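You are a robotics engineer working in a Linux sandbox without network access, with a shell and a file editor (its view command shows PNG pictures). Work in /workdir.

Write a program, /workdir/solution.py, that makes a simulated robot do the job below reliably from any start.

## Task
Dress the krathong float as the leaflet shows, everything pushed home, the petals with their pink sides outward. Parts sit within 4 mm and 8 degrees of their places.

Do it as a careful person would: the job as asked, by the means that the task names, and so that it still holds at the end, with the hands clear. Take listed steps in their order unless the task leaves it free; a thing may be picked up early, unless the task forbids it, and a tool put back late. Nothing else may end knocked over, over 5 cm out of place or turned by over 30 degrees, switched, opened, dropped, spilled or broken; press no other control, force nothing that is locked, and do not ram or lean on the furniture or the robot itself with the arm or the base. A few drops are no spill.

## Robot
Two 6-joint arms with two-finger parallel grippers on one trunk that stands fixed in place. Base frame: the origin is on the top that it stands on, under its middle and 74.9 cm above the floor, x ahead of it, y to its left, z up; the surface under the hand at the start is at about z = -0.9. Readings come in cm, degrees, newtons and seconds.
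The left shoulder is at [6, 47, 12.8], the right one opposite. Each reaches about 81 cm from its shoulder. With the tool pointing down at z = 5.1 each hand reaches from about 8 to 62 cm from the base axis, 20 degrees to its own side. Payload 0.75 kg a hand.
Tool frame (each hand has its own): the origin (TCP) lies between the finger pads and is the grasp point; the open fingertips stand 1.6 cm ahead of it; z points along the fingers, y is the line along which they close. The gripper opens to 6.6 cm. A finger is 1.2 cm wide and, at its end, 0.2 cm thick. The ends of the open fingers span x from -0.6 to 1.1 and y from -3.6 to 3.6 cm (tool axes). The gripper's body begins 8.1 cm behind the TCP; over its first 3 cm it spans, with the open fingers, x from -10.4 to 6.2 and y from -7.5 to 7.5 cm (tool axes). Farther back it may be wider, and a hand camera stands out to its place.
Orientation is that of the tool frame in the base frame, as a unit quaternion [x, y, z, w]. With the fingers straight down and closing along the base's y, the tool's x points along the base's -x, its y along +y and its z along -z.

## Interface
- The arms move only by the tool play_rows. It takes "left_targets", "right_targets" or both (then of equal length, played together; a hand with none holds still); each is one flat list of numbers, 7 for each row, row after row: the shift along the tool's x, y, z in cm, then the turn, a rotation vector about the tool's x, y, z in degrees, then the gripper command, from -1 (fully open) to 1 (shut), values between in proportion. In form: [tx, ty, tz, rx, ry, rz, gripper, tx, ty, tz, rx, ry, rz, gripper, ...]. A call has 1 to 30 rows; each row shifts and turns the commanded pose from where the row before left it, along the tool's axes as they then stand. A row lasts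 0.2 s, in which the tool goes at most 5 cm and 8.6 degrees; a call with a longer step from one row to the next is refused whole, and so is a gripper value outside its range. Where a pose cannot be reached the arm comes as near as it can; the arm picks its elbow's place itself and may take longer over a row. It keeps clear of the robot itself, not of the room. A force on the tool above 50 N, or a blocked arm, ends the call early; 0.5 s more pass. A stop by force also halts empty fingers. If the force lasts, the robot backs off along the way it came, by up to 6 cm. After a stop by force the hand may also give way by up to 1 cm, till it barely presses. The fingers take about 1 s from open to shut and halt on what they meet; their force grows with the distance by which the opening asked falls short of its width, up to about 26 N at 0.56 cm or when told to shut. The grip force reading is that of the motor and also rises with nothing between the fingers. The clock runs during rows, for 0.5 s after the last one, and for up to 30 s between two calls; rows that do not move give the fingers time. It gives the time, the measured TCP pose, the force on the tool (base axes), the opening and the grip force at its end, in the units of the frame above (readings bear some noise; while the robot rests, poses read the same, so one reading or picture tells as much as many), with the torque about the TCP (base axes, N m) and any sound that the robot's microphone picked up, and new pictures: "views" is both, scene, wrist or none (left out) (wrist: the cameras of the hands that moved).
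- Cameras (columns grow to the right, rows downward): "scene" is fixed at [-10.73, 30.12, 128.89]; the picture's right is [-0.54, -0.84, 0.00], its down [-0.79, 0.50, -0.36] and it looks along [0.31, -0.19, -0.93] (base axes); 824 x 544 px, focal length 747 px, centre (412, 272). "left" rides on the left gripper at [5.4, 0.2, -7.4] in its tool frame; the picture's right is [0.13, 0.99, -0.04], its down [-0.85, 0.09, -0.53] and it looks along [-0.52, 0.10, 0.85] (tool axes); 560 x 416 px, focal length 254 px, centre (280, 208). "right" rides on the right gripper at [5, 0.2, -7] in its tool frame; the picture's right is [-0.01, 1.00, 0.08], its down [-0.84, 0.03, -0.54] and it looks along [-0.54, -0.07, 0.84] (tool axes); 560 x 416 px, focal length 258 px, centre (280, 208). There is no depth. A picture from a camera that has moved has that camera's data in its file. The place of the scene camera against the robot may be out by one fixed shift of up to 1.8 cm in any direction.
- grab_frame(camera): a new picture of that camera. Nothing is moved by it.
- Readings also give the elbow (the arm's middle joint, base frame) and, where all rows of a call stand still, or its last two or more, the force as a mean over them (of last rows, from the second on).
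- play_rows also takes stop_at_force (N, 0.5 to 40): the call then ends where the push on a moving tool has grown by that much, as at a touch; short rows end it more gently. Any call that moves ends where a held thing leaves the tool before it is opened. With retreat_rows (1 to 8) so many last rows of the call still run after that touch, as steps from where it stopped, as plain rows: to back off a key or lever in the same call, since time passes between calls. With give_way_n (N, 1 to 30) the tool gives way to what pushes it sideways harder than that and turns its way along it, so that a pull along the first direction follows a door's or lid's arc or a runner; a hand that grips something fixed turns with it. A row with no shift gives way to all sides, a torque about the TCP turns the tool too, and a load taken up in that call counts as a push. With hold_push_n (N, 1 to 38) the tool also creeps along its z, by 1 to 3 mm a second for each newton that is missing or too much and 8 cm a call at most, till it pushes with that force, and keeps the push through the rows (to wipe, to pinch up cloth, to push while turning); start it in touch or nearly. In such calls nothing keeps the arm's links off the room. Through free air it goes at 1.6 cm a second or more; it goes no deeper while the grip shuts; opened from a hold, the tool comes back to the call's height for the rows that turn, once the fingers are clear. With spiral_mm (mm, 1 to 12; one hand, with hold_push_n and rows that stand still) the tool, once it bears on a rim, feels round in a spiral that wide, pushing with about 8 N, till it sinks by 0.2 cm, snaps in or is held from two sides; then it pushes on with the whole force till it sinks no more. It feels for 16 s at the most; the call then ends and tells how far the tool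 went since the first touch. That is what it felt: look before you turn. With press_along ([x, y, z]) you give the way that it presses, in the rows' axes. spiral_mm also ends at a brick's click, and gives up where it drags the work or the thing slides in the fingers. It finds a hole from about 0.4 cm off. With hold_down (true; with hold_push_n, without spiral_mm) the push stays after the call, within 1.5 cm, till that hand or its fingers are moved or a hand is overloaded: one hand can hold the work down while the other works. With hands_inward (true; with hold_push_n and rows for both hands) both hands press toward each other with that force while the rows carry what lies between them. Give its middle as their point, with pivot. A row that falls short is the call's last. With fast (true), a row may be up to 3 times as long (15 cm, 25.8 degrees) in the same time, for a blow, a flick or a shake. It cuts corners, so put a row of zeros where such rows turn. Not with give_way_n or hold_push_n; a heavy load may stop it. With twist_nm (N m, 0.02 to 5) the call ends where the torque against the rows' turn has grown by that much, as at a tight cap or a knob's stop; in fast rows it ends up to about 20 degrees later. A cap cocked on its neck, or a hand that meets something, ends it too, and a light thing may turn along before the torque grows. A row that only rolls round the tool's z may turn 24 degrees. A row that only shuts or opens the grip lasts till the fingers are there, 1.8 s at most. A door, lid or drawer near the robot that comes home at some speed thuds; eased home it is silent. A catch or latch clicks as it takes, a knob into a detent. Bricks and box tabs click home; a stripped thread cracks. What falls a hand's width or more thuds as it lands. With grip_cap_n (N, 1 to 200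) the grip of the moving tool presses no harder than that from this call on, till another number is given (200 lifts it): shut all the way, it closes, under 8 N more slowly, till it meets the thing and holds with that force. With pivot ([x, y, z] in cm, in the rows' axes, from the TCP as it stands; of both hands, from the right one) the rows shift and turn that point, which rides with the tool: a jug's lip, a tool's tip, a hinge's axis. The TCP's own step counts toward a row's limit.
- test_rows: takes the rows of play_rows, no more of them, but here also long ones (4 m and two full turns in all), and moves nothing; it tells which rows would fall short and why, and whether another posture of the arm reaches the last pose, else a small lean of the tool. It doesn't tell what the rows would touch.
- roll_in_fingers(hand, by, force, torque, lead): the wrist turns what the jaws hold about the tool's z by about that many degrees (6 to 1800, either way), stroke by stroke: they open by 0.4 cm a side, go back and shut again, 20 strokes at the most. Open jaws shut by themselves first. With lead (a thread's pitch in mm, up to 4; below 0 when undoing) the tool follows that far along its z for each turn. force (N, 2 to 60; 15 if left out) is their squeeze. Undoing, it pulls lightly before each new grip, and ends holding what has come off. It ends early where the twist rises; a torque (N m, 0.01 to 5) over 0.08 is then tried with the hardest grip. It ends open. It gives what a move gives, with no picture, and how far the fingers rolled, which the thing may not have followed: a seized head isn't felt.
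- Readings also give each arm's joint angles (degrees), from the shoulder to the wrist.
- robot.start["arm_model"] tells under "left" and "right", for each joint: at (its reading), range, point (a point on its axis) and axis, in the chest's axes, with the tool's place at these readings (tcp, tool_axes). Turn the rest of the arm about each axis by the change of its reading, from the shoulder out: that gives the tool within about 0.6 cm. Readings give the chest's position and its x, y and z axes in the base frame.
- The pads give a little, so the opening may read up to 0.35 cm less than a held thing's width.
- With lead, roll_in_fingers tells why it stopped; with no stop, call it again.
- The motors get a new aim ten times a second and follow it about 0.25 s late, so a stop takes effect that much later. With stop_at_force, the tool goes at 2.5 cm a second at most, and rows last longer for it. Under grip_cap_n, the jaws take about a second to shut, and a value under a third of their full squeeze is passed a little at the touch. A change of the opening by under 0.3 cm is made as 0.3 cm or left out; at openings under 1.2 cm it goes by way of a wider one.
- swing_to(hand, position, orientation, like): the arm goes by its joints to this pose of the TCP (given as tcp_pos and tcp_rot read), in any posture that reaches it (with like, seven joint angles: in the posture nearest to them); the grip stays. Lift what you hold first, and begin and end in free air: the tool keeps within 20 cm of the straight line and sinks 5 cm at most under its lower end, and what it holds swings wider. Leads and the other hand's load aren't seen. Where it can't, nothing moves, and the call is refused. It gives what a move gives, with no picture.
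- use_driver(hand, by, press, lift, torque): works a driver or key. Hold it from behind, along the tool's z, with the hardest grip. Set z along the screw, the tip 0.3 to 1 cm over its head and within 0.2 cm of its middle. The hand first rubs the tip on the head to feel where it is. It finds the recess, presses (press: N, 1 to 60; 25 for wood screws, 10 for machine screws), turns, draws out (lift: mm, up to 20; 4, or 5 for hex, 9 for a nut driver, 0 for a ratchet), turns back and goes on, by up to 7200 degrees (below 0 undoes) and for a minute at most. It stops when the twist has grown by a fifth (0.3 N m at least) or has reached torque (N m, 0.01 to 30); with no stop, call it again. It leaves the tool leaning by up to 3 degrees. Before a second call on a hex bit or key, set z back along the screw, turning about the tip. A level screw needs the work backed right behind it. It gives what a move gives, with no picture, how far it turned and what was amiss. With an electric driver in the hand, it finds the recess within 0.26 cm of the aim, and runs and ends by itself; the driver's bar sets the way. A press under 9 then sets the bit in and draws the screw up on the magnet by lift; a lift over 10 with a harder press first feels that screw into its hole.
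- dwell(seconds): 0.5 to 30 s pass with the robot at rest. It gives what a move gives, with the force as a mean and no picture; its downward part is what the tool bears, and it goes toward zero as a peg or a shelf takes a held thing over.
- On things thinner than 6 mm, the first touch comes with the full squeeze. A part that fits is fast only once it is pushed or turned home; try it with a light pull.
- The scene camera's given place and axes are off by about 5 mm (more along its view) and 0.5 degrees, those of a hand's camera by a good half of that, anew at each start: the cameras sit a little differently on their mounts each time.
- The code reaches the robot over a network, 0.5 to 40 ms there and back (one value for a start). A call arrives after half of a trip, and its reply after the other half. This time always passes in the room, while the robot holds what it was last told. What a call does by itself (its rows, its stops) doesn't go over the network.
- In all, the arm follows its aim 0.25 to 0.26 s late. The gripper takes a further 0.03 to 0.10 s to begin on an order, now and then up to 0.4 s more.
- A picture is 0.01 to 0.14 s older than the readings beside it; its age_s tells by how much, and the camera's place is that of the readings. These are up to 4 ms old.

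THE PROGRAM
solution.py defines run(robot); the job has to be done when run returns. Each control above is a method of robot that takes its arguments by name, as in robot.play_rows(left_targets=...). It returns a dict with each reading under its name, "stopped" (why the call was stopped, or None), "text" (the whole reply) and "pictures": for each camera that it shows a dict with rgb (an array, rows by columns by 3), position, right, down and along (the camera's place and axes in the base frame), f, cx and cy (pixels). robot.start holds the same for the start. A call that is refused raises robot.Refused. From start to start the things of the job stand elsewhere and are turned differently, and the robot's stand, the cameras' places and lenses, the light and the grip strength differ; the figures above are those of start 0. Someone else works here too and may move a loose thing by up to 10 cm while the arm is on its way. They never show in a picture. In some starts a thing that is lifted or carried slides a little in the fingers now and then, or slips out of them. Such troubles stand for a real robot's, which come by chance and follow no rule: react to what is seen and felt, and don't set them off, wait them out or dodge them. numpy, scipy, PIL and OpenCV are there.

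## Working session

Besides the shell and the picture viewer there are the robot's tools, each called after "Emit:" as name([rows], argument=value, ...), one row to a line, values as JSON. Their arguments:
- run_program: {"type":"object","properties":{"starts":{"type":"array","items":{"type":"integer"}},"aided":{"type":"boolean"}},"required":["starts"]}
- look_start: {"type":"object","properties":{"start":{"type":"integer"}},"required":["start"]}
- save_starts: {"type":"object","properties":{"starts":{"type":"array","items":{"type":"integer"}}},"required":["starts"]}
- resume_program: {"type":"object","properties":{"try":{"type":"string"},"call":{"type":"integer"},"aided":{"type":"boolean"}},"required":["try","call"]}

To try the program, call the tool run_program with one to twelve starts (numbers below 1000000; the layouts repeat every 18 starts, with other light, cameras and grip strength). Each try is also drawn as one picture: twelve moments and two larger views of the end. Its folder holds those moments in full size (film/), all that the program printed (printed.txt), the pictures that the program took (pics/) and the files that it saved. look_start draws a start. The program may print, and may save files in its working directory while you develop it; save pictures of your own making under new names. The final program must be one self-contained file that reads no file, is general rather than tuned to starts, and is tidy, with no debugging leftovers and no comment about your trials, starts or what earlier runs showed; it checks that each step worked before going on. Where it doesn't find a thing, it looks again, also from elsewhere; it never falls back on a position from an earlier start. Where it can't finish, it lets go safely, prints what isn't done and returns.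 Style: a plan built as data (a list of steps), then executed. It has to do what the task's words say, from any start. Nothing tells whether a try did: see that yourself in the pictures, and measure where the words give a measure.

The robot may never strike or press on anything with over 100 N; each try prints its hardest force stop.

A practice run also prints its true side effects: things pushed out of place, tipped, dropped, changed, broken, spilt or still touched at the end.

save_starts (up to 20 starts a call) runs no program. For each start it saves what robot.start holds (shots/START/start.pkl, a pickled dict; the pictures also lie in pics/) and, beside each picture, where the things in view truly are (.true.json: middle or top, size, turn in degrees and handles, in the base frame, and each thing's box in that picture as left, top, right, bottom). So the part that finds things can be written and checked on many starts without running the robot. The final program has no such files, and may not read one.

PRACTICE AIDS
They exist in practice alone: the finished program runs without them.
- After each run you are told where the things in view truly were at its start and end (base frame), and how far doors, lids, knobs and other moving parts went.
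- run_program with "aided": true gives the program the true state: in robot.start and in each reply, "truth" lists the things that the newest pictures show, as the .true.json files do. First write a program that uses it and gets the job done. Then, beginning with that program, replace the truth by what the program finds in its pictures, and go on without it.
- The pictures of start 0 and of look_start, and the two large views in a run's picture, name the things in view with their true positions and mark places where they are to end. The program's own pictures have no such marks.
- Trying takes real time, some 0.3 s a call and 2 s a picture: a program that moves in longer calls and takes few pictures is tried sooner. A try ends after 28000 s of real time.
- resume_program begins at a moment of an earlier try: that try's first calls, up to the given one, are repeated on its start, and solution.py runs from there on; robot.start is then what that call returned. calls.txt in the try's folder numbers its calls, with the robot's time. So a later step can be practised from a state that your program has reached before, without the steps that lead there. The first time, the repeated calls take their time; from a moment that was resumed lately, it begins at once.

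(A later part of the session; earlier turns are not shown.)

```bash
cd /workdir && cat src/30_float.py src/40_room.py
```

```text
# ---------------------------------------------------------------- the float's holes

# How far each joint's zero, seat and tilt, then the camera's seat, tilt and focal length may be off.
ERROR_SPREAD = np.concatenate([[zero * DEG] + [0.08] * 3 + [0.15 * DEG] * 3 for zero in (2.5, 0.6, 0.4, 4, 3, 4)]
                              + [[0.25] * 3 + [0.3 * DEG] * 3 + [0.004]])


def disc(size):
    return cv2.getStructuringElement(cv2.MORPH_ELLIPSE, (size, size))


def dark_spots(rgb):
    """Column, row and area of each dark spot on an even, pale green ground."""
    green = rgb[:, :, 1].astype(np.float32)
    ground = cv2.morphologyEx(cv2.GaussianBlur(green, (0, 0), 1), cv2.MORPH_CLOSE, np.ones((37, 37)))
    count, labels, stats, _ = cv2.connectedComponentsWithStats((green < 0.55 * ground).astype(np.uint8))
    spots = []
    for i in range(1, count):
        x, y, w, h, area = stats[i]
        if not 2 <= area <= 1200 or min(x, y) < 5 or x + w > rgb.shape[1] - 5 or y + h > rgb.shape[0] - 5:
            continue
        window = np.s_[y - 4:y + h + 4, x - 4:x + w + 4]
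        core = (labels[window] == i).astype(np.uint8)
        inner = cv2.dilate(core, disc(5)) > 0
        around = (cv2.dilate(core, disc(9)) > 0) & ~inner
        r, g, b = np.median(rgb[window][around], axis=0)
        if g < 40 or not 0.55 * g < r < 1.1 * g or b > 1.08 * g or green[window][around].std() > 0.13 * g:
            continue
        ink = np.clip((0.85 - green[window] / g) / 0.7, 0, 1) * inner
        if ink.sum() > 1:
            rows, columns = np.mgrid[window]
            spots.append([(ink * columns).sum() / ink.sum(), (ink * rows).sum() / ink.sum(), ink.sum()])
    return np.array(spots).reshape(-1, 3)


def spots_on_level(shot, z):
    """The dark spots' pixels, their places on a level as complex numbers, and the holes they may be."""
    spots = dark_spots(shot.rgb)
    places = shot.on_level(spots[:, :2], z)
    depth = (places - shot.eye) @ shot.camera[:3, 2]
    areas = spots[:, 2] * np.abs(depth) ** 3 / (shot.f ** 2 * abs(shot.eye[2] - z))
    return spots[:, :2], places[:, 0] + 1j * places[:, 1], np.abs(np.log(areas[:, None] / HOLE_AREAS) + 0.15) < 0.7


def match_holes(shot, z, scale, slack, yaw=None):
    """Find the float's pattern of holes anywhere in a picture: their pixels and numbers."""
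    pixels, places, may_be = spots_on_level(shot, z)
    pattern = (HOLES[:, 0] + 1j * HOLES[:, 1]) * scale
    spot, hole = np.nonzero(may_be)
    a, b = np.triu_indices(len(spot), 1)
    seen, known = places[spot[a]] - places[spot[b]], pattern[hole[a]] - pattern[hole[b]]
    fits = (np.abs(known) > 2) & (np.abs(np.abs(seen) - np.abs(known)) < slack * (0.6 + 0.15 * np.abs(known)))
    if yaw is not None:
        fits &= np.abs(wrap(np.angle(seen) - np.angle(known) - yaw)) < 22 * DEG
    if not fits.any():
        return pixels[:0], hole[:0]
    turn = seen[fits] / known[fits]
    shift = places[spot[a[fits]]] - turn * pattern[hole[a[fits]]]
    misses = np.abs(turn[:, None] * pattern[hole] + shift[:, None] - places[spot])
    miss = misses[np.clip(1 - (misses / slack) ** 2, 0, 1).sum(1).argmax()]
    order = [i for i in np.argsort(miss) if miss[i] < slack]
    keep = [order[i] for i in np.unique(hole[order], return_index=True)[1]]
    return pixels[spot[keep]], hole[keep]


def fit_flat(model, seen):
    """The turn and shift in the plane that carry model points onto seen ones."""
    m, s = model[:, 0] + 1j * model[:, 1], seen[:, 0] + 1j * seen[:, 1]
    yaw = np.angle(np.sum((s - s.mean()) * np.conj(m - m.mean())))
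    shift = s.mean() - np.exp(1j * yaw) * m.mean()
    return shift.real, shift.imag, yaw


def calibrate(arms, sightings, top, scale):
    """Fit the arms' errors and the float's pose and size to all sightings of its holes.

    Also gives how many pixels each sighting is left off by.
    """
    def misses(x):
        for arm, errors in zip(arms, x[5:].reshape(2, -1) * ERROR_SPREAD):
            if not np.array_equal(errors, arm.errors):
                arm.assume(errors)
                for shot, _, _ in sightings:
                    if shot.arm is arm:
                        shot.place()
        places = apply(flat_pose(*x[:4]), HOLES * x[4])
        return [(shot.project(places[holes]) - pixels).ravel() for shot, pixels, holes in sightings]

    def costs(x, noise):
        off = np.concatenate(misses(x)) / noise
        return np.r_[x[5:], (x[4] - 0.96) / 0.05, off / (1 + (off / 2) ** 2) ** 0.3]

    x = np.r_[top[:3, 3], yaw_of(top), scale, np.concatenate([arm.errors / ERROR_SPREAD for arm in arms])]
    first = np.median(np.abs(np.concatenate(misses(x))))
    for noise in ([10, 0.25] if first > 3 else [0.25]):
        x = least_squares(costs, x, args=(noise,), max_nfev=8, ftol=1e-3).x
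    return flat_pose(*x[:4]), x[4], np.array([np.median(np.abs(off)) for off in misses(x)])


def register(shot, room, blinds):
    """The float's pose as one picture has it, from the empty holes near where they are expected.

    Also gives the holes that were found, and those that should show.
    """
    pattern = HOLES * room.scale
    rims = apply(room.top, pattern)[:, None] + ring(1, 6) * (np.sqrt(HOLE_AREAS) * 0.8 + 0.1)[:, None, None]
    shown = shot.sees(rims.reshape(-1, 3), blinds).reshape(len(HOLES), -1).all(1)
    shown[list(room.seated())] = False
    pixels, places, may_be = spots_on_level(shot, room.top[2, 3])
    away = np.where(may_be & shown, np.abs(places[:, None] - apply(room.top, pattern) @ [1, 1j, 0]), np.inf)
    spots, holes = np.nonzero((away < 1.0) & (away == away.min(0, initial=np.inf)))
    spread = np.array([0.25, 0.25, 0.06, 0.15 * DEG, 0.15 * DEG, 0.7 * DEG])

    def top(x):
        return room.top @ pose(x[:3] * spread[:3], rot(x[3:] * spread[3:]))

    def misses(x):
        return shot.project(apply(top(x), pattern[holes])) - pixels[spots]

    while len(holes):
        x = least_squares(lambda x: np.r_[x, misses(x).ravel() / 0.25], np.zeros(6)).x
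        off = np.linalg.norm(misses(x), axis=1)
        if off.max() < 1.2:
            trace("register", holes, np.flatnonzero(shown), x * spread * [10, 10, 10, 57, 57, 57], off.max())  #D
            return top(x), holes, np.flatnonzero(shown)
        spots, holes = np.delete(spots, off.argmax()), np.delete(holes, off.argmax())
    return room.top, holes, np.flatnonzero(shown)

# ---------------------------------------------------------------- what is where

@dataclass(eq=False)
class Part:
    kind: Kind
    pose: np.ndarray
    hole: int = None  # the float's hole in which it sits

    @property
    def skin(self):
        return apply(self.pose, self.kind.skin)


class Room:
    """The float, the parts and whatever else the hands have to keep clear of."""

    def __init__(self, top, scale):
        self.top, self.scale, self.depth = top, scale, DEPTH * scale
        self.table = top[2, 3] - FLOAT_HEIGHT * scale
        self.rack_top = self.table + RACK_HEIGHT * scale
        self.kinds = {name: Kind(name, scale) for name in ORDER}
        self.float = turned("green", (-FLOAT_HEIGHT, FLOAT_RADIUS), (0, FLOAT_RADIUS), count=32).scaled(scale)
        self.fixtures = {"trunk": TRUNK, "table": box((-200, 200), (-200, 200), (-50, self.table))}
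        self.parts = []
        x, y = top[:2, 3]  # beside and beyond the float, the room counts as filled till it has been seen
        self.fixtures.update(left=box((0, 90), (y + 14, 90), (-5, 15)), right=box((0, 90), (-90, y - 14), (-5, 15)),
                             ahead=Solid([(x + way, y + side, z) for way, z in [(10, -1), (24, 28), (40, 28), (40, -1)]
                                          for side in (-15, 15)]))

    def correct(self, top, scale):
        """Take a better measure of the float, and shift what was measured along with it."""
        shift = pose(top[:3, 3] - self.top[:3, 3])
        for part in self.parts:
            part.pose = shift @ part.pose
        self.top, self.scale = top, scale
        self.table, self.rack_top = self.table + shift[2, 3], self.rack_top + shift[2, 3]

    def mouth(self, hole):
        """A part's pose with its tip on a hole and its x outward."""
        return self.top @ flat_pose(*HOLES[hole] * self.scale, bearing(HOLES[hole]))

    def seat(self, hole):
        return raised(self.mouth(hole), -self.depth)

    def seated(self):
        return {part.hole: part for part in self.parts if part.hole is not None}

    def lacks(self, kind):
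        """How many parts of a kind the float still needs."""
        return len(set(kind.holes) - set(self.seated()))

    def move_float(self, top):
        for part in self.seated().values():
            part.pose = top @ inv(self.top) @ part.pose
        self.top = top

    def floor(self, part):
        """The height of what a part stands in."""
        return self.rack_top if part.hole is None else self.top[2, 3]

    def blinds(self, but=None):
        return [(solid, part.pose) for part in self.parts if part is not but for solid in part.kind.solids[:2]]

    def walls(self):
        return [(solid, np.eye(4)) for solid in self.fixtures.values()] + [(self.float, self.top)]


class Space:
    """Tells how much room one arm has in a posture, and finds it ways."""

    def __init__(self, room, arm, loaded=True):
        self.arm, self.chain, self.walls, self.loaded = arm, arm.chain, room.walls(), loaded and arm.kind
        self.points = np.vstack([[0, 0, -100]] + [part.skin for part in room.parts])
        self.partner = self.body(arm.partner, arm.partner.q)

    @staticmethod
    def body(arm, q):
        """The tool's pose, points on the hand and points along the forearm."""
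        T, joints, _ = arm.chain.frames(q)
        return T, hand_corners(T, arm.width), np.linspace(joints[2], joints[4], 6)

    def room_to_things(self, q):
        arm = self.arm
        T, _, forearm = self.body(arm, q)
        rooms = [room_to_points(T, arm.width, self.points).min(), room_to_walls(T, arm.width, self.walls),
                 distances(self.walls, forearm).min() - 4, cdist(forearm, self.points).min() - 4]
        if self.loaded:
            held = apply(T @ arm.hold, arm.kind.skin)
            rooms += [distances(self.walls, held).min(), cdist(held, self.points).min()]
        return min(rooms)

    def room_to_partner(self, q):
        return room_between(self.body(self.arm, q), self.partner)

    def room_at(self, q):
        return min(self.room_to_things(q), self.room_to_partner(q))

    def clear(self, path, need):
        return all(self.room_at(path[i]) > need for i in sorted(range(len(path)), key=lambda i: i % 4))

    def sweep(self, a, b):
        """Postures from one to the other, all joints turning evenly."""
        count = int(np.abs((b - a) * [1, 1, 1, 0.6, 0.6, 0.35]).max() / (2 * DEG)) + 1
        return list(np.linspace(a, b, count + 1)[1:])

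    def ways_up(self, q, need):
        """Straight ways from a posture up into free air, shortest first."""
        T, here = self.chain.forward(q), self.room_at(q)
        ways = [[q]] if here > need else []
        inward = unit((self.chain.shoulder - T[:3, 3]) * [1, 1, 0])
        for direction in (UP, unit(UP + 0.7 * inward), -T[:3, 2]):
            path = [q]
            for height in range(3, 22, 3):
                more = self.chain.line(path[-1], pose(direction * height) @ T)
                if more is None or not self.clear(more, min(0.6 * here, here, need) - 0.05):
                    break
                path = path + more
                if self.room_at(path[-1]) > need:
                    ways.append(path)
            if len(ways) > 3:
                break
        return ways

    def way(self, goal):
        """The legs of a clear way from where the arm stands to a posture, or None."""
        def length(postures):
            return np.linalg.norm(np.diff(postures, axis=0) * [1, 1, 1, 0.5, 0.5, 0.2], axis=1).sum()

        rng = np.random.default_rng(0)
        for need in (2.0, 1.0):
            pairs = sorted(itertools.product(self.ways_up(self.arm.q, need), self.ways_up(goal, need)),
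                           key=lambda pair: length(pair[0] + pair[1][::-1]))
            choices = [(out, [], back) for out, back in pairs]
            detours = [(out, [(out[-1] + back[-1]) / 2 + rng.normal([0, -15, 0, 0, 0, 0], 14) * DEG], back)
                       for out, back in itertools.islice(itertools.cycle(pairs), 150)]
            detours = [d for d in detours if self.chain.inverse(self.chain.forward(d[1][0]), d[1][0]) is not None]
            for out, via, back in choices + sorted(detours, key=lambda d: length(d[0] + d[1] + d[2][::-1])):
                stops = [out[-1], *via, back[-1]]
                across = [self.sweep(a, b) for a, b in zip(stops, stops[1:])]
                if all(self.clear(leg, need) for leg in across):
                    return [out[1:], *across, back[-2::-1]]
        return None


def room_between(body, other):
    (_, hand, forearm), (_, other_hand, other_forearm) = body, other
    return min(cdist(hand, other_hand).min() - 3, cdist(hand, other_forearm).min() - 6,
               cdist(forearm, other_hand).min() - 6, cdist(forearm, other_forearm).min() - 10)


def strain(chain, q):
    """How awkward a posture is."""
    stretch = chain.stretch(chain.forward(q))
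    return (max(stretch - 50, 0) / 8) ** 2 + 0.15 * q[3] ** 2 + 0.03 * q[5] ** 2 + max(0.6 - q[4], q[4] - 1.7, 0)


def tightness(room):
    """The drawback of having so little room; inf where it isn't enough."""
    return 0.25 / min(room, 2.5) if room > 0.1 else np.inf
```

```bash
cd /workdir && cat src/50_find.py src/55_plan.py
```

```text
# ---------------------------------------------------------------- finding things

def mean_match(matches, least=9):
    """The views' mean outline match; 0 where too little of the outline shows."""
    shown = [match.mean() for match in matches if len(match) >= least]
    return float(np.mean(shown)) if shown else 0.0


def colour_bumps(shot, piece):
    """For each pixel, from 0 to 1, how much a patch of this piece's colour and width stands out there."""
    width = np.ptp(piece.corners[:, 1])
    pixels = np.mgrid[:shot.rgb.shape[0], :shot.rgb.shape[1]][::-1].transpose(1, 2, 0)
    size = int(width * shot.f / 18 + 7) | 1
    nearness = cv2.GaussianBlur(shot.sample(piece.tint, pixels) + 10, (0, 0), 0.5 + 0.4 * min(width, 3))
    bumps = cv2.dilate(cv2.morphologyEx(nearness, cv2.MORPH_TOPHAT, np.ones((size, size))), disc(3))
    return bumps / (bumps + 0.4)


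def colour_votes(shots, kind, places):
    """How much the kind's colour stands out above each place of a grid, in the views that show it."""
    sums, counts = np.zeros((2, len(kind.core), *places.shape[:2]))
    for shot in shots:
        bumps = colour_bumps(shot, kind.solids[0])
        for i, height in enumerate(kind.core):
            points = places + UP * height
            vote = cv2.remap(bumps, shot.project(points).astype(np.float32), None, cv2.INTER_LINEAR)
            seen = shot.sees(points.reshape(-1, 3)).reshape(vote.shape)
            sums[i] += seen * np.log(vote + 0.05)
            counts[i] += seen
    return np.mean(np.exp((sums - 0.3) / (counts + 0.2)) * (counts > 1), axis=0)


def standing_parts(shots, room, kind, centre, wanted, span=30):
    """So many parts of a kind that stand in a rack near a place, as far as they are to be seen."""
    steps = np.arange(-span, span, 0.25)
    places = np.stack(np.meshgrid(centre[0] + steps, centre[1] + steps, room.rack_top - room.depth), -1)[:, :, 0]
    votes = cv2.GaussianBlur(colour_votes(shots, kind, places), (0, 0), 0.3 + 0.6 * np.ptp(kind.skin[:, 1]))
    others = [(room.fixtures["ahead"], np.eye(4)), (room.float, room.top)]
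    votes[distances(others, places.reshape(-1, 3) + UP).reshape(votes.shape) < 0.5] = 0
    views = [(shot, np.eye(4)) for shot in shots]
    spread = np.array([0.5, 0.5, 0.1, 0.005, 0.005, 1e-4 if kind.round else 0.25])
    found = []
    for _ in range(3 * wanted + 5):
        vote, place = votes.max(), places[np.unravel_index(votes.argmax(), votes.shape)]
        if vote < 0.4:
            break
        votes[np.linalg.norm(places - place, axis=-1) < 2.5] = 0
        fits = [fit_pose(views, kind.solids, flat_pose(*place, yaw * DEG), spread, floor=room.rack_top - 0.1,
                         blinds=others) for yaw in range(0, 1 if kind.round else 360, 45)]
        T, matches = max(fits, key=lambda fit: mean_match(fit[1]))
        trace("stand", kind.name, T[:3, 3], yaw_of(T) / DEG, vote, mean_match(matches), [len(m) for m in matches])  #D
        if mean_match(matches) > 0.36 and sum(len(match) > 8 for match in matches) > 1:
            found.append((vote * mean_match(matches), T))
            votes[np.linalg.norm(places - T[:3, 3], axis=-1) < 4.5] = 0
    parts = []
    for _, T in sorted(found, key=lambda find: -find[0]):
        if all(gap(T, part.pose)[0] > 3.5 for part in parts):
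            parts.append(Part(kind, T))
    return parts[:wanted]


def locate_float(shots, room):
    """The float's pose after it may have been moved: its place by its outline, its turn by its empty holes."""
    steps = np.arange(-14, 14, 0.35)
    poses = np.array([pose((x, y, 0)) @ room.top for x in steps for y in steps])
    outlines = [Outline(shot, [room.float], room.top, spacing=6) for shot in shots]
    top = poses[np.argmax(sum(outline.match(poses, 4.0).sum(1) for outline in outlines if outline.count))]
    top, matches = fit_pose([(shot, np.eye(4)) for shot in shots], [room.float], top,
                            np.array([0.7, 0.7, 1e-4, 1e-6, 1e-6, 1e-6]), runs=2)
    if mean_match(matches) < 0.25:
        raise Trouble("the float is not to be seen")
    turns, empty = np.arange(-180, 180) * DEG, np.setdiff1d(range(len(HOLES)), list(room.seated()))
    holes = top[:3, 3] @ [1, 1j, 0] + np.exp(1j * (yaw_of(top) + turns[:, None])) * (HOLES[empty] @ [1, 1j, 0]) * room.scale
    scores = -0.5 * np.abs(turns)
    for shot in shots:
        _, places, may_be = spots_on_level(shot, top[2, 3])
        scores += (np.exp(-np.abs(holes[:, None] - places[:, None]) ** 2 / 0.15) * may_be[:, empty]).sum((1, 2))
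    trace("locate", top[:3, 3], turns[scores.argmax()] / DEG, scores.max(), mean_match(matches))  #D
    return top @ flat_pose(0, 0, 0, turns[scores.argmax()])


def rack_under(parts, room):
    """The board in which these parts stand."""
    middle, size, angle = cv2.minAreaRect(np.float32([part.pose[:2, 3] for part in parts]))
    corners = cv2.boxPoints((middle, (size[0] + 11, size[1] + 11), angle))
    return Solid([(x, y, z) for x, y in corners for z in (room.table, room.rack_top)])


def find_leaflet(shots, room):
    """The leaflet's board as a solid, from print that shows in several pictures; None where there is too little."""
    sift, matcher, points = cv2.SIFT_create(), cv2.BFMatcher(), []
    marks = [sift.detectAndCompute(cv2.cvtColor(shot.rgb, cv2.COLOR_RGB2GRAY), None) for shot in shots]
    for (a, (a_at, a_look)), (b, (b_at, b_look)) in itertools.combinations(zip(shots, marks), 2):
        if min(len(a_at), len(b_at)) < 2 or np.linalg.norm(a.eye - b.eye) < 5:
            continue
        for best, second in matcher.knnMatch(a_look, b_look, k=2):
            if best.distance < 0.75 * second.distance:
                u, v = unit(a.rays(a_at[best.queryIdx].pt)), unit(b.rays(b_at[best.trainIdx].pt))
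                s, t = np.linalg.lstsq(np.c_[u, -v], b.eye - a.eye, rcond=None)[0]
                if 8 < s < 70 and u @ v < 0.99 and np.linalg.norm(a.eye + s * u - b.eye - t * v) < 0.3:
                    points.append(a.eye + s * u)
    points = np.array([p for p in points if p[2] > room.top[2, 3] + 1]).reshape(-1, 3)
    if len(points) < 30:
        return None
    a, b, c = np.random.default_rng(0).choice(points, (3, 600))
    normals = unit(np.cross(b - a, c - a) + 1e-9)
    on_plane = np.abs(points @ normals.T - np.sum(a * normals, axis=1)) < 0.4
    points = points[on_plane[:, (on_plane.sum(0) * (np.abs(normals[:, 2]) < 0.75)).argmax()]]
    points = points[(cdist(points, points) < 4).sum(1) > 3]
    if len(points) < 30:
        return None
    middle = points.mean(0)
    front = np.linalg.svd(points - middle, full_matrices=False)[2][2]
    front *= np.sign(front[2])
    along = unit(np.cross(UP, front))
    rise = np.cross(front, along)
    reach = (points - middle) @ along
    board = [middle + along * y + rise * (z - middle[2]) / rise[2]
             for y in (min(reach.min() - 2.5, reach.max() - 39), max(reach.max() + 2.5, reach.min() + 39))
             for z in (room.table, max(room.table + 28, points[:, 2].max() + 3))]
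    trace("leaflet", len(points), front, reach.min(), reach.max(), np.array(board).ravel())  #D
    return Solid(np.vstack([board, [(x, y, room.table) for x, y, _ in board] - front * [2, 2, 0]]))

# ---------------------------------------------------------------- planning

HOVER, BACK = 2.5, 7.0  # how far over a hole a part waits, and how far behind a grip the hand looks at it


@dataclass
class Step:
    action: str  # a method of Job
    args: tuple = ()


@dataclass(eq=False)
class Grasp:
    """One way for a hand to hold a part where it stands, or is to stand."""
    arm: Arm
    part: Part
    tool: np.ndarray  # in the part's frame
    drawback: float
    rooms: dict  # the room that other parts leave the hand
    hiders: set  # the parts that hide its foot from the hand's camera

    def cost(self, present):
        room = min((room for part, room in self.rooms.items() if part in present), default=np.inf)
        return self.drawback + tightness(room) + 1.5 * bool(self.hiders & present)


class Planner:
    """Works out which hand takes which part to which hole, how, and in what order."""

    def __init__(self, room, arms):
        self.room, self.arms = room, arms
        self.held = {Part(arm.kind, arm.tool @ arm.hold): arm for arm in arms if arm.kind}
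        self.places = room.parts + [Part(room.kinds[name], room.seat(hole), hole)
                                    for hole, name in enumerate(HOLE_KINDS) if hole not in room.seated()]
        self.points = np.vstack([place.skin for place in self.places])
        self.firsts = np.cumsum([0] + [len(place.kind.skin) for place in self.places[:-1]])
        self.grasps = lru_cache(None)(self.grasps)

    def plan(self):
        steps, present = [], frozenset([*self.room.parts, *self.held])
        for name in ORDER:
            present, moves = self.stage(self.room.kinds[name], present)
            for take, put in moves:
                steps += [] if take.part in self.held else [Step("pick", (take,))]
                steps += [Step("gauge", (put.arm,)), Step("insert", (put,)), Step("release", (put,))]
        return steps

    def stage(self, kind, present):
        """The easiest moves that fill a kind's holes; a part may rest in one hole on its way to the other hand."""
        seats = frozenset(place for place in self.places if place.kind is kind and place.hole is not None)
        queue, seen, count = [(0.0, 0, present, [])], set(), itertools.count(1)
        while queue:
            cost, _, present, moves = heapq.heappop(queue)
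            if seats <= present:
                trace("stage", kind.name, cost, [(t.arm.hand[0], t.part.hole, p.part.hole, round(p.tool[2, 3], 1), round(np.arccos(-p.tool[2, 2]) / DEG)) for t, p in moves])  #D
                return present, moves
            if seats & present in seen:
                continue
            seen.add(seats & present)
            sources = [place for place in [*self.held, *self.places] if place in present and place.kind is kind]
            for source in sources[:1] if sources and sources[0] in self.held else sources:
                rest = present - {source}
                takes = self.cheapest(source, rest)
                for seat in sorted(seats - present, key=lambda place: place.hole):
                    puts = self.cheapest(seat, rest)
                    pairs = [(takes[key][0] + put_cost, takes[key][1], put)
                             for key, (put_cost, put) in puts.items() if key in takes]
                    if pairs:
                        more, take, put = min(pairs, key=lambda pair: pair[0])
                        heapq.heappush(queue, (cost + more + 1, next(count), rest | {seat}, moves + [(take, put)]))
        raise Trouble("there is no way to set every %s" % kind.name)

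    def cheapest(self, place, present):
        """For each hand and grip, the cost of the best grasp at a place, and that grasp."""
        best = {}
        for key, grasp in self.grasps(place):
            cost = grasp.cost(present)
            if cost < best.get(key, (np.inf,))[0]:
                best[key] = cost, grasp
        return best

    def grasps(self, place):
        if place in self.held:
            arm = self.held[place]
            return [((arm, "as held"), Grasp(arm, place, inv(arm.hold), 0.0, {}, set()))]
        found = []
        for arm in self.arms:
            grips = dict(enumerate(place.kind.grips))
            if arm.kind is place.kind:
                grips["as held"] = inv(arm.hold), 0.0
            for key, (grip, drawback) in grips.items():
                facing = arm.chain.heading(place.pose[:3, 3]) - yaw_of(place.pose @ grip) + np.pi
                for spin in facing + np.arange(-60, 61, 20) * DEG if place.kind.round else [0.0]:
                    grasp = self.grasp(arm, place, flat_pose(0, 0, 0, spin) @ grip, drawback)
                    found += [((arm, key), grasp)] if grasp else []
        return found

    def grasp(self, arm, place, tool, drawback):
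        """A grasp with the room that it has on the way in and out, or None where it can't be made."""
        kind, chain, T = place.kind, arm.chain, place.pose @ tool
        stops = [(backed(T, way), kind.opening) for way in (0, 1.5, 3, 5, BACK)]
        stops += [(raised(T, way), kind.thickness) for way in (2, 4.5, 7.5)]
        q = chain.inverse(T)
        if q is None or any(chain.inverse(stops[i][0]) is None for i in (4, 7)):
            return None
        room = min(room_to_walls(*stop, self.room.walls()) for stop in stops)
        if room < 0.3:
            return None
        rooms = np.minimum.reduceat(np.min([room_to_points(*stop, self.points) for stop in stops], axis=0), self.firsts)
        foot = apply(place.pose, ring(0.3, 4) + UP * self.room.depth)
        eye = apply(raised(T, self.room.depth + HOVER), arm.lens[:3, 3])
        hiders = {other for other in self.places if other is not place and gap(other.pose, place.pose)[0] < 13
                  and any(solid.hit(apply(inv(other.pose), eye), apply(inv(other.pose), foot)).min() < 1
                          for solid in other.kind.solids[:2])}
        return Grasp(arm, place, tool, drawback + strain(chain, q) + tightness(room),
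                     {other: room for other, room in zip(self.places, rooms) if other is not place and room < 2.5},
                     hiders)
```

```bash
cd /workdir && cat src/60_job.py
```

```text
# ---------------------------------------------------------------- the job

# Views as turn from the arm's own heading, lean and roll in degrees, and distance.
HIGH_VIEWS = [(0, 15, 0, 22), (0, 25, 80, 21), (0, 22, 145, 21), (30, 30, 60, 21), (-30, 30, 0, 21),
              (-25, 25, -80, 22), (0, 22, -145, 21), (25, 15, -60, 24)]
LOW_VIEWS = [(-60, 35, 0, 19), (-30, 20, 0, 23), (-20, 45, 0, 19), (0, 30, 0, 16), (20, 45, 0, 19),
             (30, 20, 0, 23), (60, 35, 0, 19)]
WIDE_VIEWS = [(-35, 22, 0, 42), (0, 18, 0, 42), (35, 22, 0, 42), (70, 22, 0, 40)]
FLOAT_VIEWS = [(-25, 12, 0, 36), (25, 25, 0, 36)]
IN_HAND = np.array([0.3, 0.12, 0.3, 0.025, 0.08, 0.025])  # how far a part may sit off, along and round the tool's axes


class Job:
    """Carries out steps, each of which checks its own result."""

    def __init__(self, robot):
        self.arms = [Arm(robot, hand) for hand in HANDS]
        for arm, partner in zip(self.arms, self.arms[::-1]):
            arm.partner = partner
        self.homes = {arm: arm.tool for arm in self.arms}
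        self.room, self.leaflet, self.stations = None, None, {}
        self.sightings, self.calibrated = [], False
        self.side_view = None  # the other hand's picture of the held part, with the holding tool's pose then

    def execute(self, plan):
        for step in plan:
            trace("STEP", step.action)  #D
            getattr(self, step.action)(*step.args)

    def preparation(self):
        """The steps that find out how things stand, at the start or after a trouble."""
        if not self.calibrated:
            actions = ["wake", "find_float", "learn_arms", "survey", "choose_stations", "refine_arms"]
        elif any(arm.kind for arm in self.arms):
            actions = ["wake", "follow_float", "choose_stations"]
        else:
            actions = ["wake", "follow_float", "survey", "choose_stations"]
        return [Step(action) for action in actions]

    # ------------------------------------------------------------ getting about

    def wake(self):
        for arm in self.arms:
            arm.resume()

    def travel(self, arm, goal, elbow_room=5.0):
        """Take the tool to a pose by a clear way, sending the other hand off where it is near."""
        q = arm.chain.inverse(goal)
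        if q is None:
            raise Trouble("the %s hand can't reach its goal" % arm.hand)
        if Space(self.room, arm).room_to_partner(q) < elbow_room or not self.move(arm, q):
            self.park(arm.partner)
            if not self.move(arm, q):
                raise Trouble("the %s hand has no clear way" % arm.hand)

    def move(self, arm, q):
        legs = Space(self.room, arm).way(q)
        for leg in legs or []:
            arm.follow(leg)
        return legs is not None

    def park(self, arm):
        rest = pose((20, 27 * arm.side, 28), tool_axes(-50 * DEG * arm.side, 18 * DEG))
        if gap(arm.tool, rest)[0] > 2 and not self.move(arm, arm.chain.inverse(rest)):
            raise Trouble("the %s hand has no clear way" % arm.hand)

    def roomy(self, arm, T, need=2.0):
        q = arm.chain.inverse(T)
        return q is not None and Space(self.room, arm).room_to_things(q) > need

    def look_at(self, arm, target, views):
        """Pictures of a target from these views, or from the nearest ones that the arm can take."""
        arm.fingers(Arm.OPEN)
        self.park(arm.partner)
        for turn, lean, roll, distance in views:
            heading = arm.chain.heading(target) + arm.side * turn * DEG
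            for factor, more in itertools.product((1, 1.15, 0.85, 1.3), (0, 10, -10, 20)):
                T = arm.view(target, heading, (lean + more) * DEG, roll * DEG, distance * factor)
                if self.roomy(arm, T):
                    self.travel(arm, T)
                    yield arm.look()
                    break
            else:  #D
                trace("no view", arm.hand, turn, lean, roll, distance)  #D

    # ------------------------------------------------------------ getting to know the room

    def find_float(self):
        """Find the float roughly, and take the room round it as filled till it has been seen."""
        level = FLOAT_HEIGHT - 0.6
        for turn, shift in [(0, 0), (25, -5), (-25, -5), (50, -10), (0, -12)]:
            for arm, home in self.homes.items():
                view = pose((shift, 0, 0)) @ home @ flat_pose(0, 0, 0, arm.side * turn * DEG)
                if self.room:
                    self.travel(arm, view)
                elif shift:
                    arm.go(view)
                shot = arm.look()
                pixels, holes = match_holes(shot, level, 0.96, 1.0)
                trace("find", arm.hand, holes)  #D
                if len(holes) >= 9:
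                    x, y, yaw = fit_flat(HOLES[holes] * 0.96, shot.on_level(pixels, level))
                    self.room = Room(flat_pose(x, y, level, yaw), 0.96)
                    return
        raise Trouble("the float is not to be seen")

    def sight(self, shot, within=np.inf):
        """Keep where a picture shows the holes, which must lie within so much of where they are expected."""
        room = self.room
        pixels, holes = match_holes(shot, room.top[2, 3], room.scale, 0.8)
        trace("sight", shot.arm.hand, len(holes))  #D
        if len(holes) >= 8:
            self.sightings.append((shot, pixels, holes))
            off = shot.on_level(pixels, room.top[2, 3]) - apply(room.top, HOLES[holes] * room.scale)
            if np.median(np.linalg.norm(off, axis=1)) > within:
                raise Trouble("the float has been moved")

    def fit_arms(self):
        """Fit the arms' errors to the sightings; gives the float's pose and size."""
        before = [arm.errors for arm in self.arms]
        if all(sum(shot.arm is arm for shot, _, _ in self.sightings) >= 4 for arm in self.arms):
            top, scale, misses = calibrate(self.arms, self.sightings, self.room.top, self.room.scale)
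            trace("cal", top[:3, 3], yaw_of(top) / DEG, scale * 100, misses.max(), len(misses), [round(np.abs(a.errors / ERROR_SPREAD).max(), 1) for a in self.arms])  #D
            if np.sum(misses > 0.7) < 2 and all(np.abs(arm.errors / ERROR_SPREAD).max() < 7 for arm in self.arms):
                return top, scale
        for arm, errors in zip(self.arms, before):
            arm.assume(errors)
        raise Trouble("the float's holes don't fit together from view to view")

    def learn_arms(self):
        """Measure the arms' errors, and the float's place and size, on its holes."""
        self.sightings, self.leaflet, self.stations = [], None, {}
        first, second = self.arms
        for arm, views in [(first, HIGH_VIEWS[:5]), (second, HIGH_VIEWS), (first, HIGH_VIEWS[5:])]:
            for shot in self.look_at(arm, self.room.top[:3, 3], views):
                self.sight(shot)
        self.room = Room(*self.fit_arms())

    def refine_arms(self):
        """Measure the arms again in postures like those that they will work in."""
        for arm in self.arms:
            for T in (self.stations[arm.partner][2], self.stations[arm][1], self.stations[arm][0]):
                self.travel(arm, T)
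                self.sight(arm.look(), 2.0)
            for shot in self.look_at(arm, self.room.top[:3, 3], LOW_VIEWS):
                self.sight(shot, 2.0)
            self.park(arm)
        self.room.correct(*self.fit_arms())
        self.calibrated = True

    def follow_float(self):
        arm = min(self.arms, key=lambda arm: (arm.kind is not None, gap(arm.tool, self.room.top)[0]))
        top = locate_float(list(self.look_at(arm, self.room.top[:3, 3], FLOAT_VIEWS)), self.room)
        if gap(top, self.room.top)[0] > 1.5:
            self.stations = {}
        self.room.move_float(top)

    def survey(self):
        """Find the leaflet, the racks and the parts that stand in them."""
        room, shots = self.room, {arm: [] for arm in self.arms}
        for turn, shift in [(0, (0, 0)), (-15, (-6, 3)), (15, (8, -3))]:
            racks = {}
            for arm, own in shots.items():
                centre = np.array([self.homes[arm][0, 3] + shift[0], (27 + shift[1]) * arm.side, room.top[2, 3]])
                own += self.look_at(arm, centre, [(first + turn, *rest) for first, *rest in WIDE_VIEWS])
                self.leaflet = self.leaflet or find_leaflet(own + [shot for shot, _, _ in self.sightings], room)
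                room.fixtures["ahead"] = self.leaflet or room.fixtures["ahead"]
                known, racks[arm] = [part.kind for rack in racks.values() for part in rack], []
                for kind in room.kinds.values():
                    wanted = room.lacks(kind) - known.count(kind)
                    racks[arm] += standing_parts(own, room, kind, centre, wanted) if wanted else []
            parts = sum(racks.values(), list(room.seated().values()))
            if len(parts) == len(HOLES):
                room.parts = parts
                room.fixtures.update({arm.hand: rack_under(rack, room) for arm, rack in racks.items() if rack})
                return
        raise Trouble("not all parts are to be seen")

    def choose_stations(self):
        self.stations = self.stations or {arm: self.station(arm) for arm in self.arms}

    def station(self, holder):
        """A free spot near the float: the poses in which one hand shows short and long parts and the other looks."""
        room, watcher, choices = self.room, holder.partner, []
        showing, watching = Space(room, holder, loaded=False), Space(room, watcher, loaded=False)
        for away, aside, lift in itertools.product((15, 13, 17, 9, 5), (0, 3, -3, 6, -6), (0, 3, 10)):
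            spot = np.array([room.top[0, 3] - away, room.top[1, 3] + aside, room.table + 4 + lift])
            low = pose(spot + UP * 5, tool_axes(holder.chain.heading(spot) + holder.side * 25 * DEG, 32 * DEG))
            shown = [holder.chain.inverse(T) for T in (low, raised(low, 7))]
            if any(q is None for q in shown) or (away < 12 and lift < 10):
                continue
            free = min(distances(room.walls(), spot[None])[0], cdist([spot + UP * 4], showing.points).min() - 3,
                       *map(showing.room_to_things, shown))
            for turn, lean, distance in [(10, 40, 24), (0, 42, 24), (0, 46, 26), (-10, 46, 28)]:
                heading = watcher.chain.heading(spot) + watcher.side * turn * DEG
                watch = watcher.view(spot + UP * 3.5, heading, lean * DEG, 0, distance)
                q = watcher.chain.inverse(watch)
                if q is not None:
                    apart = min(room_between(Space.body(watcher, q), Space.body(holder, p)) for p in shown)
                    drawback = abs(away - 15) + abs(aside) + 2 * lift + distance - turn / 5
                    choices.append((min(3, free, apart, watching.room_to_things(q)) - 0.03 * drawback,
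                                    (low, raised(low, 7), watch)))
        if not choices:
            raise Trouble("there is no spot where the hands can meet")
        trace("station", holder.hand, max(c[0] for c in choices), max(choices, key=lambda c: c[0])[1][0][:3, 3])  #D
        return max(choices, key=lambda choice: choice[0])[1]

    # ------------------------------------------------------------ handling parts

    def sight_part(self, arm, part, spread):
        """A standing part's pose as the hand's camera has it now; None where it isn't there."""
        room, shot = self.room, arm.look()
        T = part.pose
        if part.hole is not None:
            T = register(shot, room, room.blinds())[0] @ inv(room.top) @ T
        found, matches = fit_pose([(shot, np.eye(4))], part.kind.solids, T, np.array(spread),
                                  floor=room.floor(part), blinds=room.blinds(but=part), runs=2)
        trace("part", part.kind.name, part.hole, (inv(T) @ found)[:3, 3], rotvec((inv(T) @ found)[:3, :3]) / DEG, mean_match(matches), len(matches[0]))  #D
        keep("part", [shot], part.kind.solids, found, room.floor(part))  #D
        return found if mean_match(matches) > 0.3 else None

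    def pick(self, grasp):
        arm, part, kind = grasp.arm, grasp.part, grasp.part.kind
        arm.fingers(kind.opening + (0.6 if part.hole is None else 0))
        self.travel(arm, backed(part.pose @ grasp.tool, BACK))
        found = self.sight_part(arm, part, [0.45, 0.45, 0.05, 0.01, 0.01, 1e-4 if kind.round else 0.04])
        if found is None:
            raise Trouble("a %s is not where it was" % kind.name)
        goal = found @ grasp.tool
        arm.go(raised(goal, 1.0))
        arm.lower(goal, PAD)
        if np.hypot(*arm.offset(goal, PAD)[:2]) > 0.1:
            arm.creep(goal, PAD, 0)
        hold = inv(arm.tool) @ found
        hold[1, 3] -= (hold @ grasp.tool)[1, 3]
        arm.fingers(0, kind.force)
        trace("grip", arm.width)  #D
        if not 0.55 * kind.thickness - 0.2 < arm.width < 1.3 * kind.thickness + 0.2:
            arm.fingers(kind.opening)
            arm.go(backed(arm.tool, BACK))
            raise Trouble("the fingers missed a %s" % kind.name)
        self.room.parts.remove(part)
        arm.kind, arm.hold = kind, hold
        arm.draw(hold[:3, 3], self.room.depth + 0.8)

    def gauge(self, arm):
        """Measure with both hands' cameras how the part sits in the fingers."""
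        low, high, watch = self.stations[arm]
        self.travel(arm, between(low, high, np.clip((np.linalg.norm(arm.hold[:3, 3]) - 6) / 6, 0, 1)), 0)
        if gap(arm.partner.tool, watch)[0] > 1.5 and not self.move(arm.partner, arm.partner.chain.inverse(watch)):
            raise Trouble("the %s hand has no clear way" % arm.partner.hand)
        arm.partner.fingers(Arm.OPEN)
        own = arm.look()
        self.side_view = arm.partner.look(), own.tool
        for spread in (1, 3):
            hold, matches = fit_pose([(own, own.tool), self.side_view], arm.kind.solids, arm.hold,
                                     IN_HAND * spread, about=np.eye(4), runs=3)
            trace("gauge", arm.kind.name, hold[:3, 3], hold[:3, 3] - arm.hold[:3, 3], rotvec(hold[:3, :3] @ arm.hold[:3, :3].T) / DEG, np.array([mean_match([m]) for m in matches]), arm.width)  #D
            keep("gauge", [own, self.side_view[0]], arm.kind.solids, own.tool @ hold)  #D
            if min(mean_match([match]) for match in matches) > 0.3:
                arm.hold = hold
                return
        raise Trouble("the %s is not in the fingers as it should be" % arm.kind.name)

    def over_hole(self, grasp, top):
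        """The tool pose that has the held part upright on the mouth of its hole."""
        room, hold = self.room, grasp.arm.hold
        mouth = top @ inv(room.top) @ room.mouth(grasp.part.hole)
        spin = yaw_of(grasp.tool) - yaw_of(inv(hold)) if grasp.part.kind.round else 0.0
        return mouth @ flat_pose(0, 0, 0, spin) @ inv(hold)

    def aim(self, grasp):
        """Hover over the hole and see exactly where it is; gives the tool pose for the part's tip on it."""
        arm, room = grasp.arm, self.room
        goal = self.over_hole(grasp, room.top)
        self.travel(arm, raised(goal, HOVER + 2))
        arm.go(raised(goal, HOVER))
        shot = arm.look()
        hold, matches = fit_pose([(shot, shot.tool), self.side_view], arm.kind.solids, arm.hold, IN_HAND,
                                 about=np.eye(4), runs=2)
        trace("hover", hold[:3, 3] - arm.hold[:3, 3], np.array([mean_match([m]) for m in matches]), arm.width)  #D
        keep("hover", [shot], arm.kind.solids, shot.tool @ hold)  #D
        if mean_match(matches[:1]) < 0.25 or gap(hold, arm.hold)[0] > 0.2:
            return None
        arm.hold = between(arm.hold, hold, 0.5)
        top, found, shown = register(shot, room, room.blinds() + [(s, shot.tool @ arm.hold) for s in arm.kind.solids])
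        if len(found) < 0.3 * len(shown) and grasp.part.hole not in found:
            raise Trouble("the float is not where it was")
        if len(found) >= 3 or gap(top, room.top)[0] > 0.3:
            room.move_float(flat_pose(*top[:2, 3], room.top[2, 3], yaw_of(top)))
        return self.over_hole(grasp, top)

    def insert(self, grasp):
        arm, room = grasp.arm, self.room
        for attempt, shift in enumerate([0, 0, 0.1, -0.1, 0, 0.2, -0.2, 0]):
            goal = self.aim(grasp)
            if goal is not None:
                tip = arm.hold[:3, 3]
                goal = pose(shift * unit(goal[:3, 0] * [1, 1, 0])) @ goal
                arm.line_up(goal, tip)
                depth = arm.sink(goal, tip, room.depth)
                trace("SUNK" if depth > 0.6 else "MISS", arm.kind.name, grasp.part.hole, attempt, depth)  #D
                if depth > 0.6:
                    return
                arm.draw(tip, depth + 0.8)
            if goal is None or attempt in (0, 3, 6):
                self.gauge(arm)
        raise Trouble("a %s won't go into its hole" % arm.kind.name)

    def release(self, grasp):
        arm, part, room = grasp.arm, grasp.part, self.room
        arm.fingers(part.kind.opening)
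        arm.kind = arm.hold = None
        part.pose = room.seat(part.hole)
        room.parts.append(part)
        arm.go(backed(arm.tool, BACK))
        found = self.sight_part(arm, part, [0.05, 0.05, 0.3, 0.03, 0.03, 1e-4 if part.kind.round else 0.04])
        if found is None or found[2, 3] - part.pose[2, 3] > 0.3:
            trace("NOT HOME")  #D

    def stand_clear(self):
        for arm in self.arms:
            self.park(arm)


def run(robot):
    job = Job(robot)
    expose(job)  #D
    for _ in range(3):
        try:
            job.execute(job.preparation())
            job.execute(Planner(job.room, job.arms).plan() + [Step("follow_float"), Step("stand_clear")])
            return
        except (Trouble, robot.Refused) as trouble:
            trace("TROUBLE", trouble)  #D
            reason = trouble
    print("Not done: %s." % reason)
```

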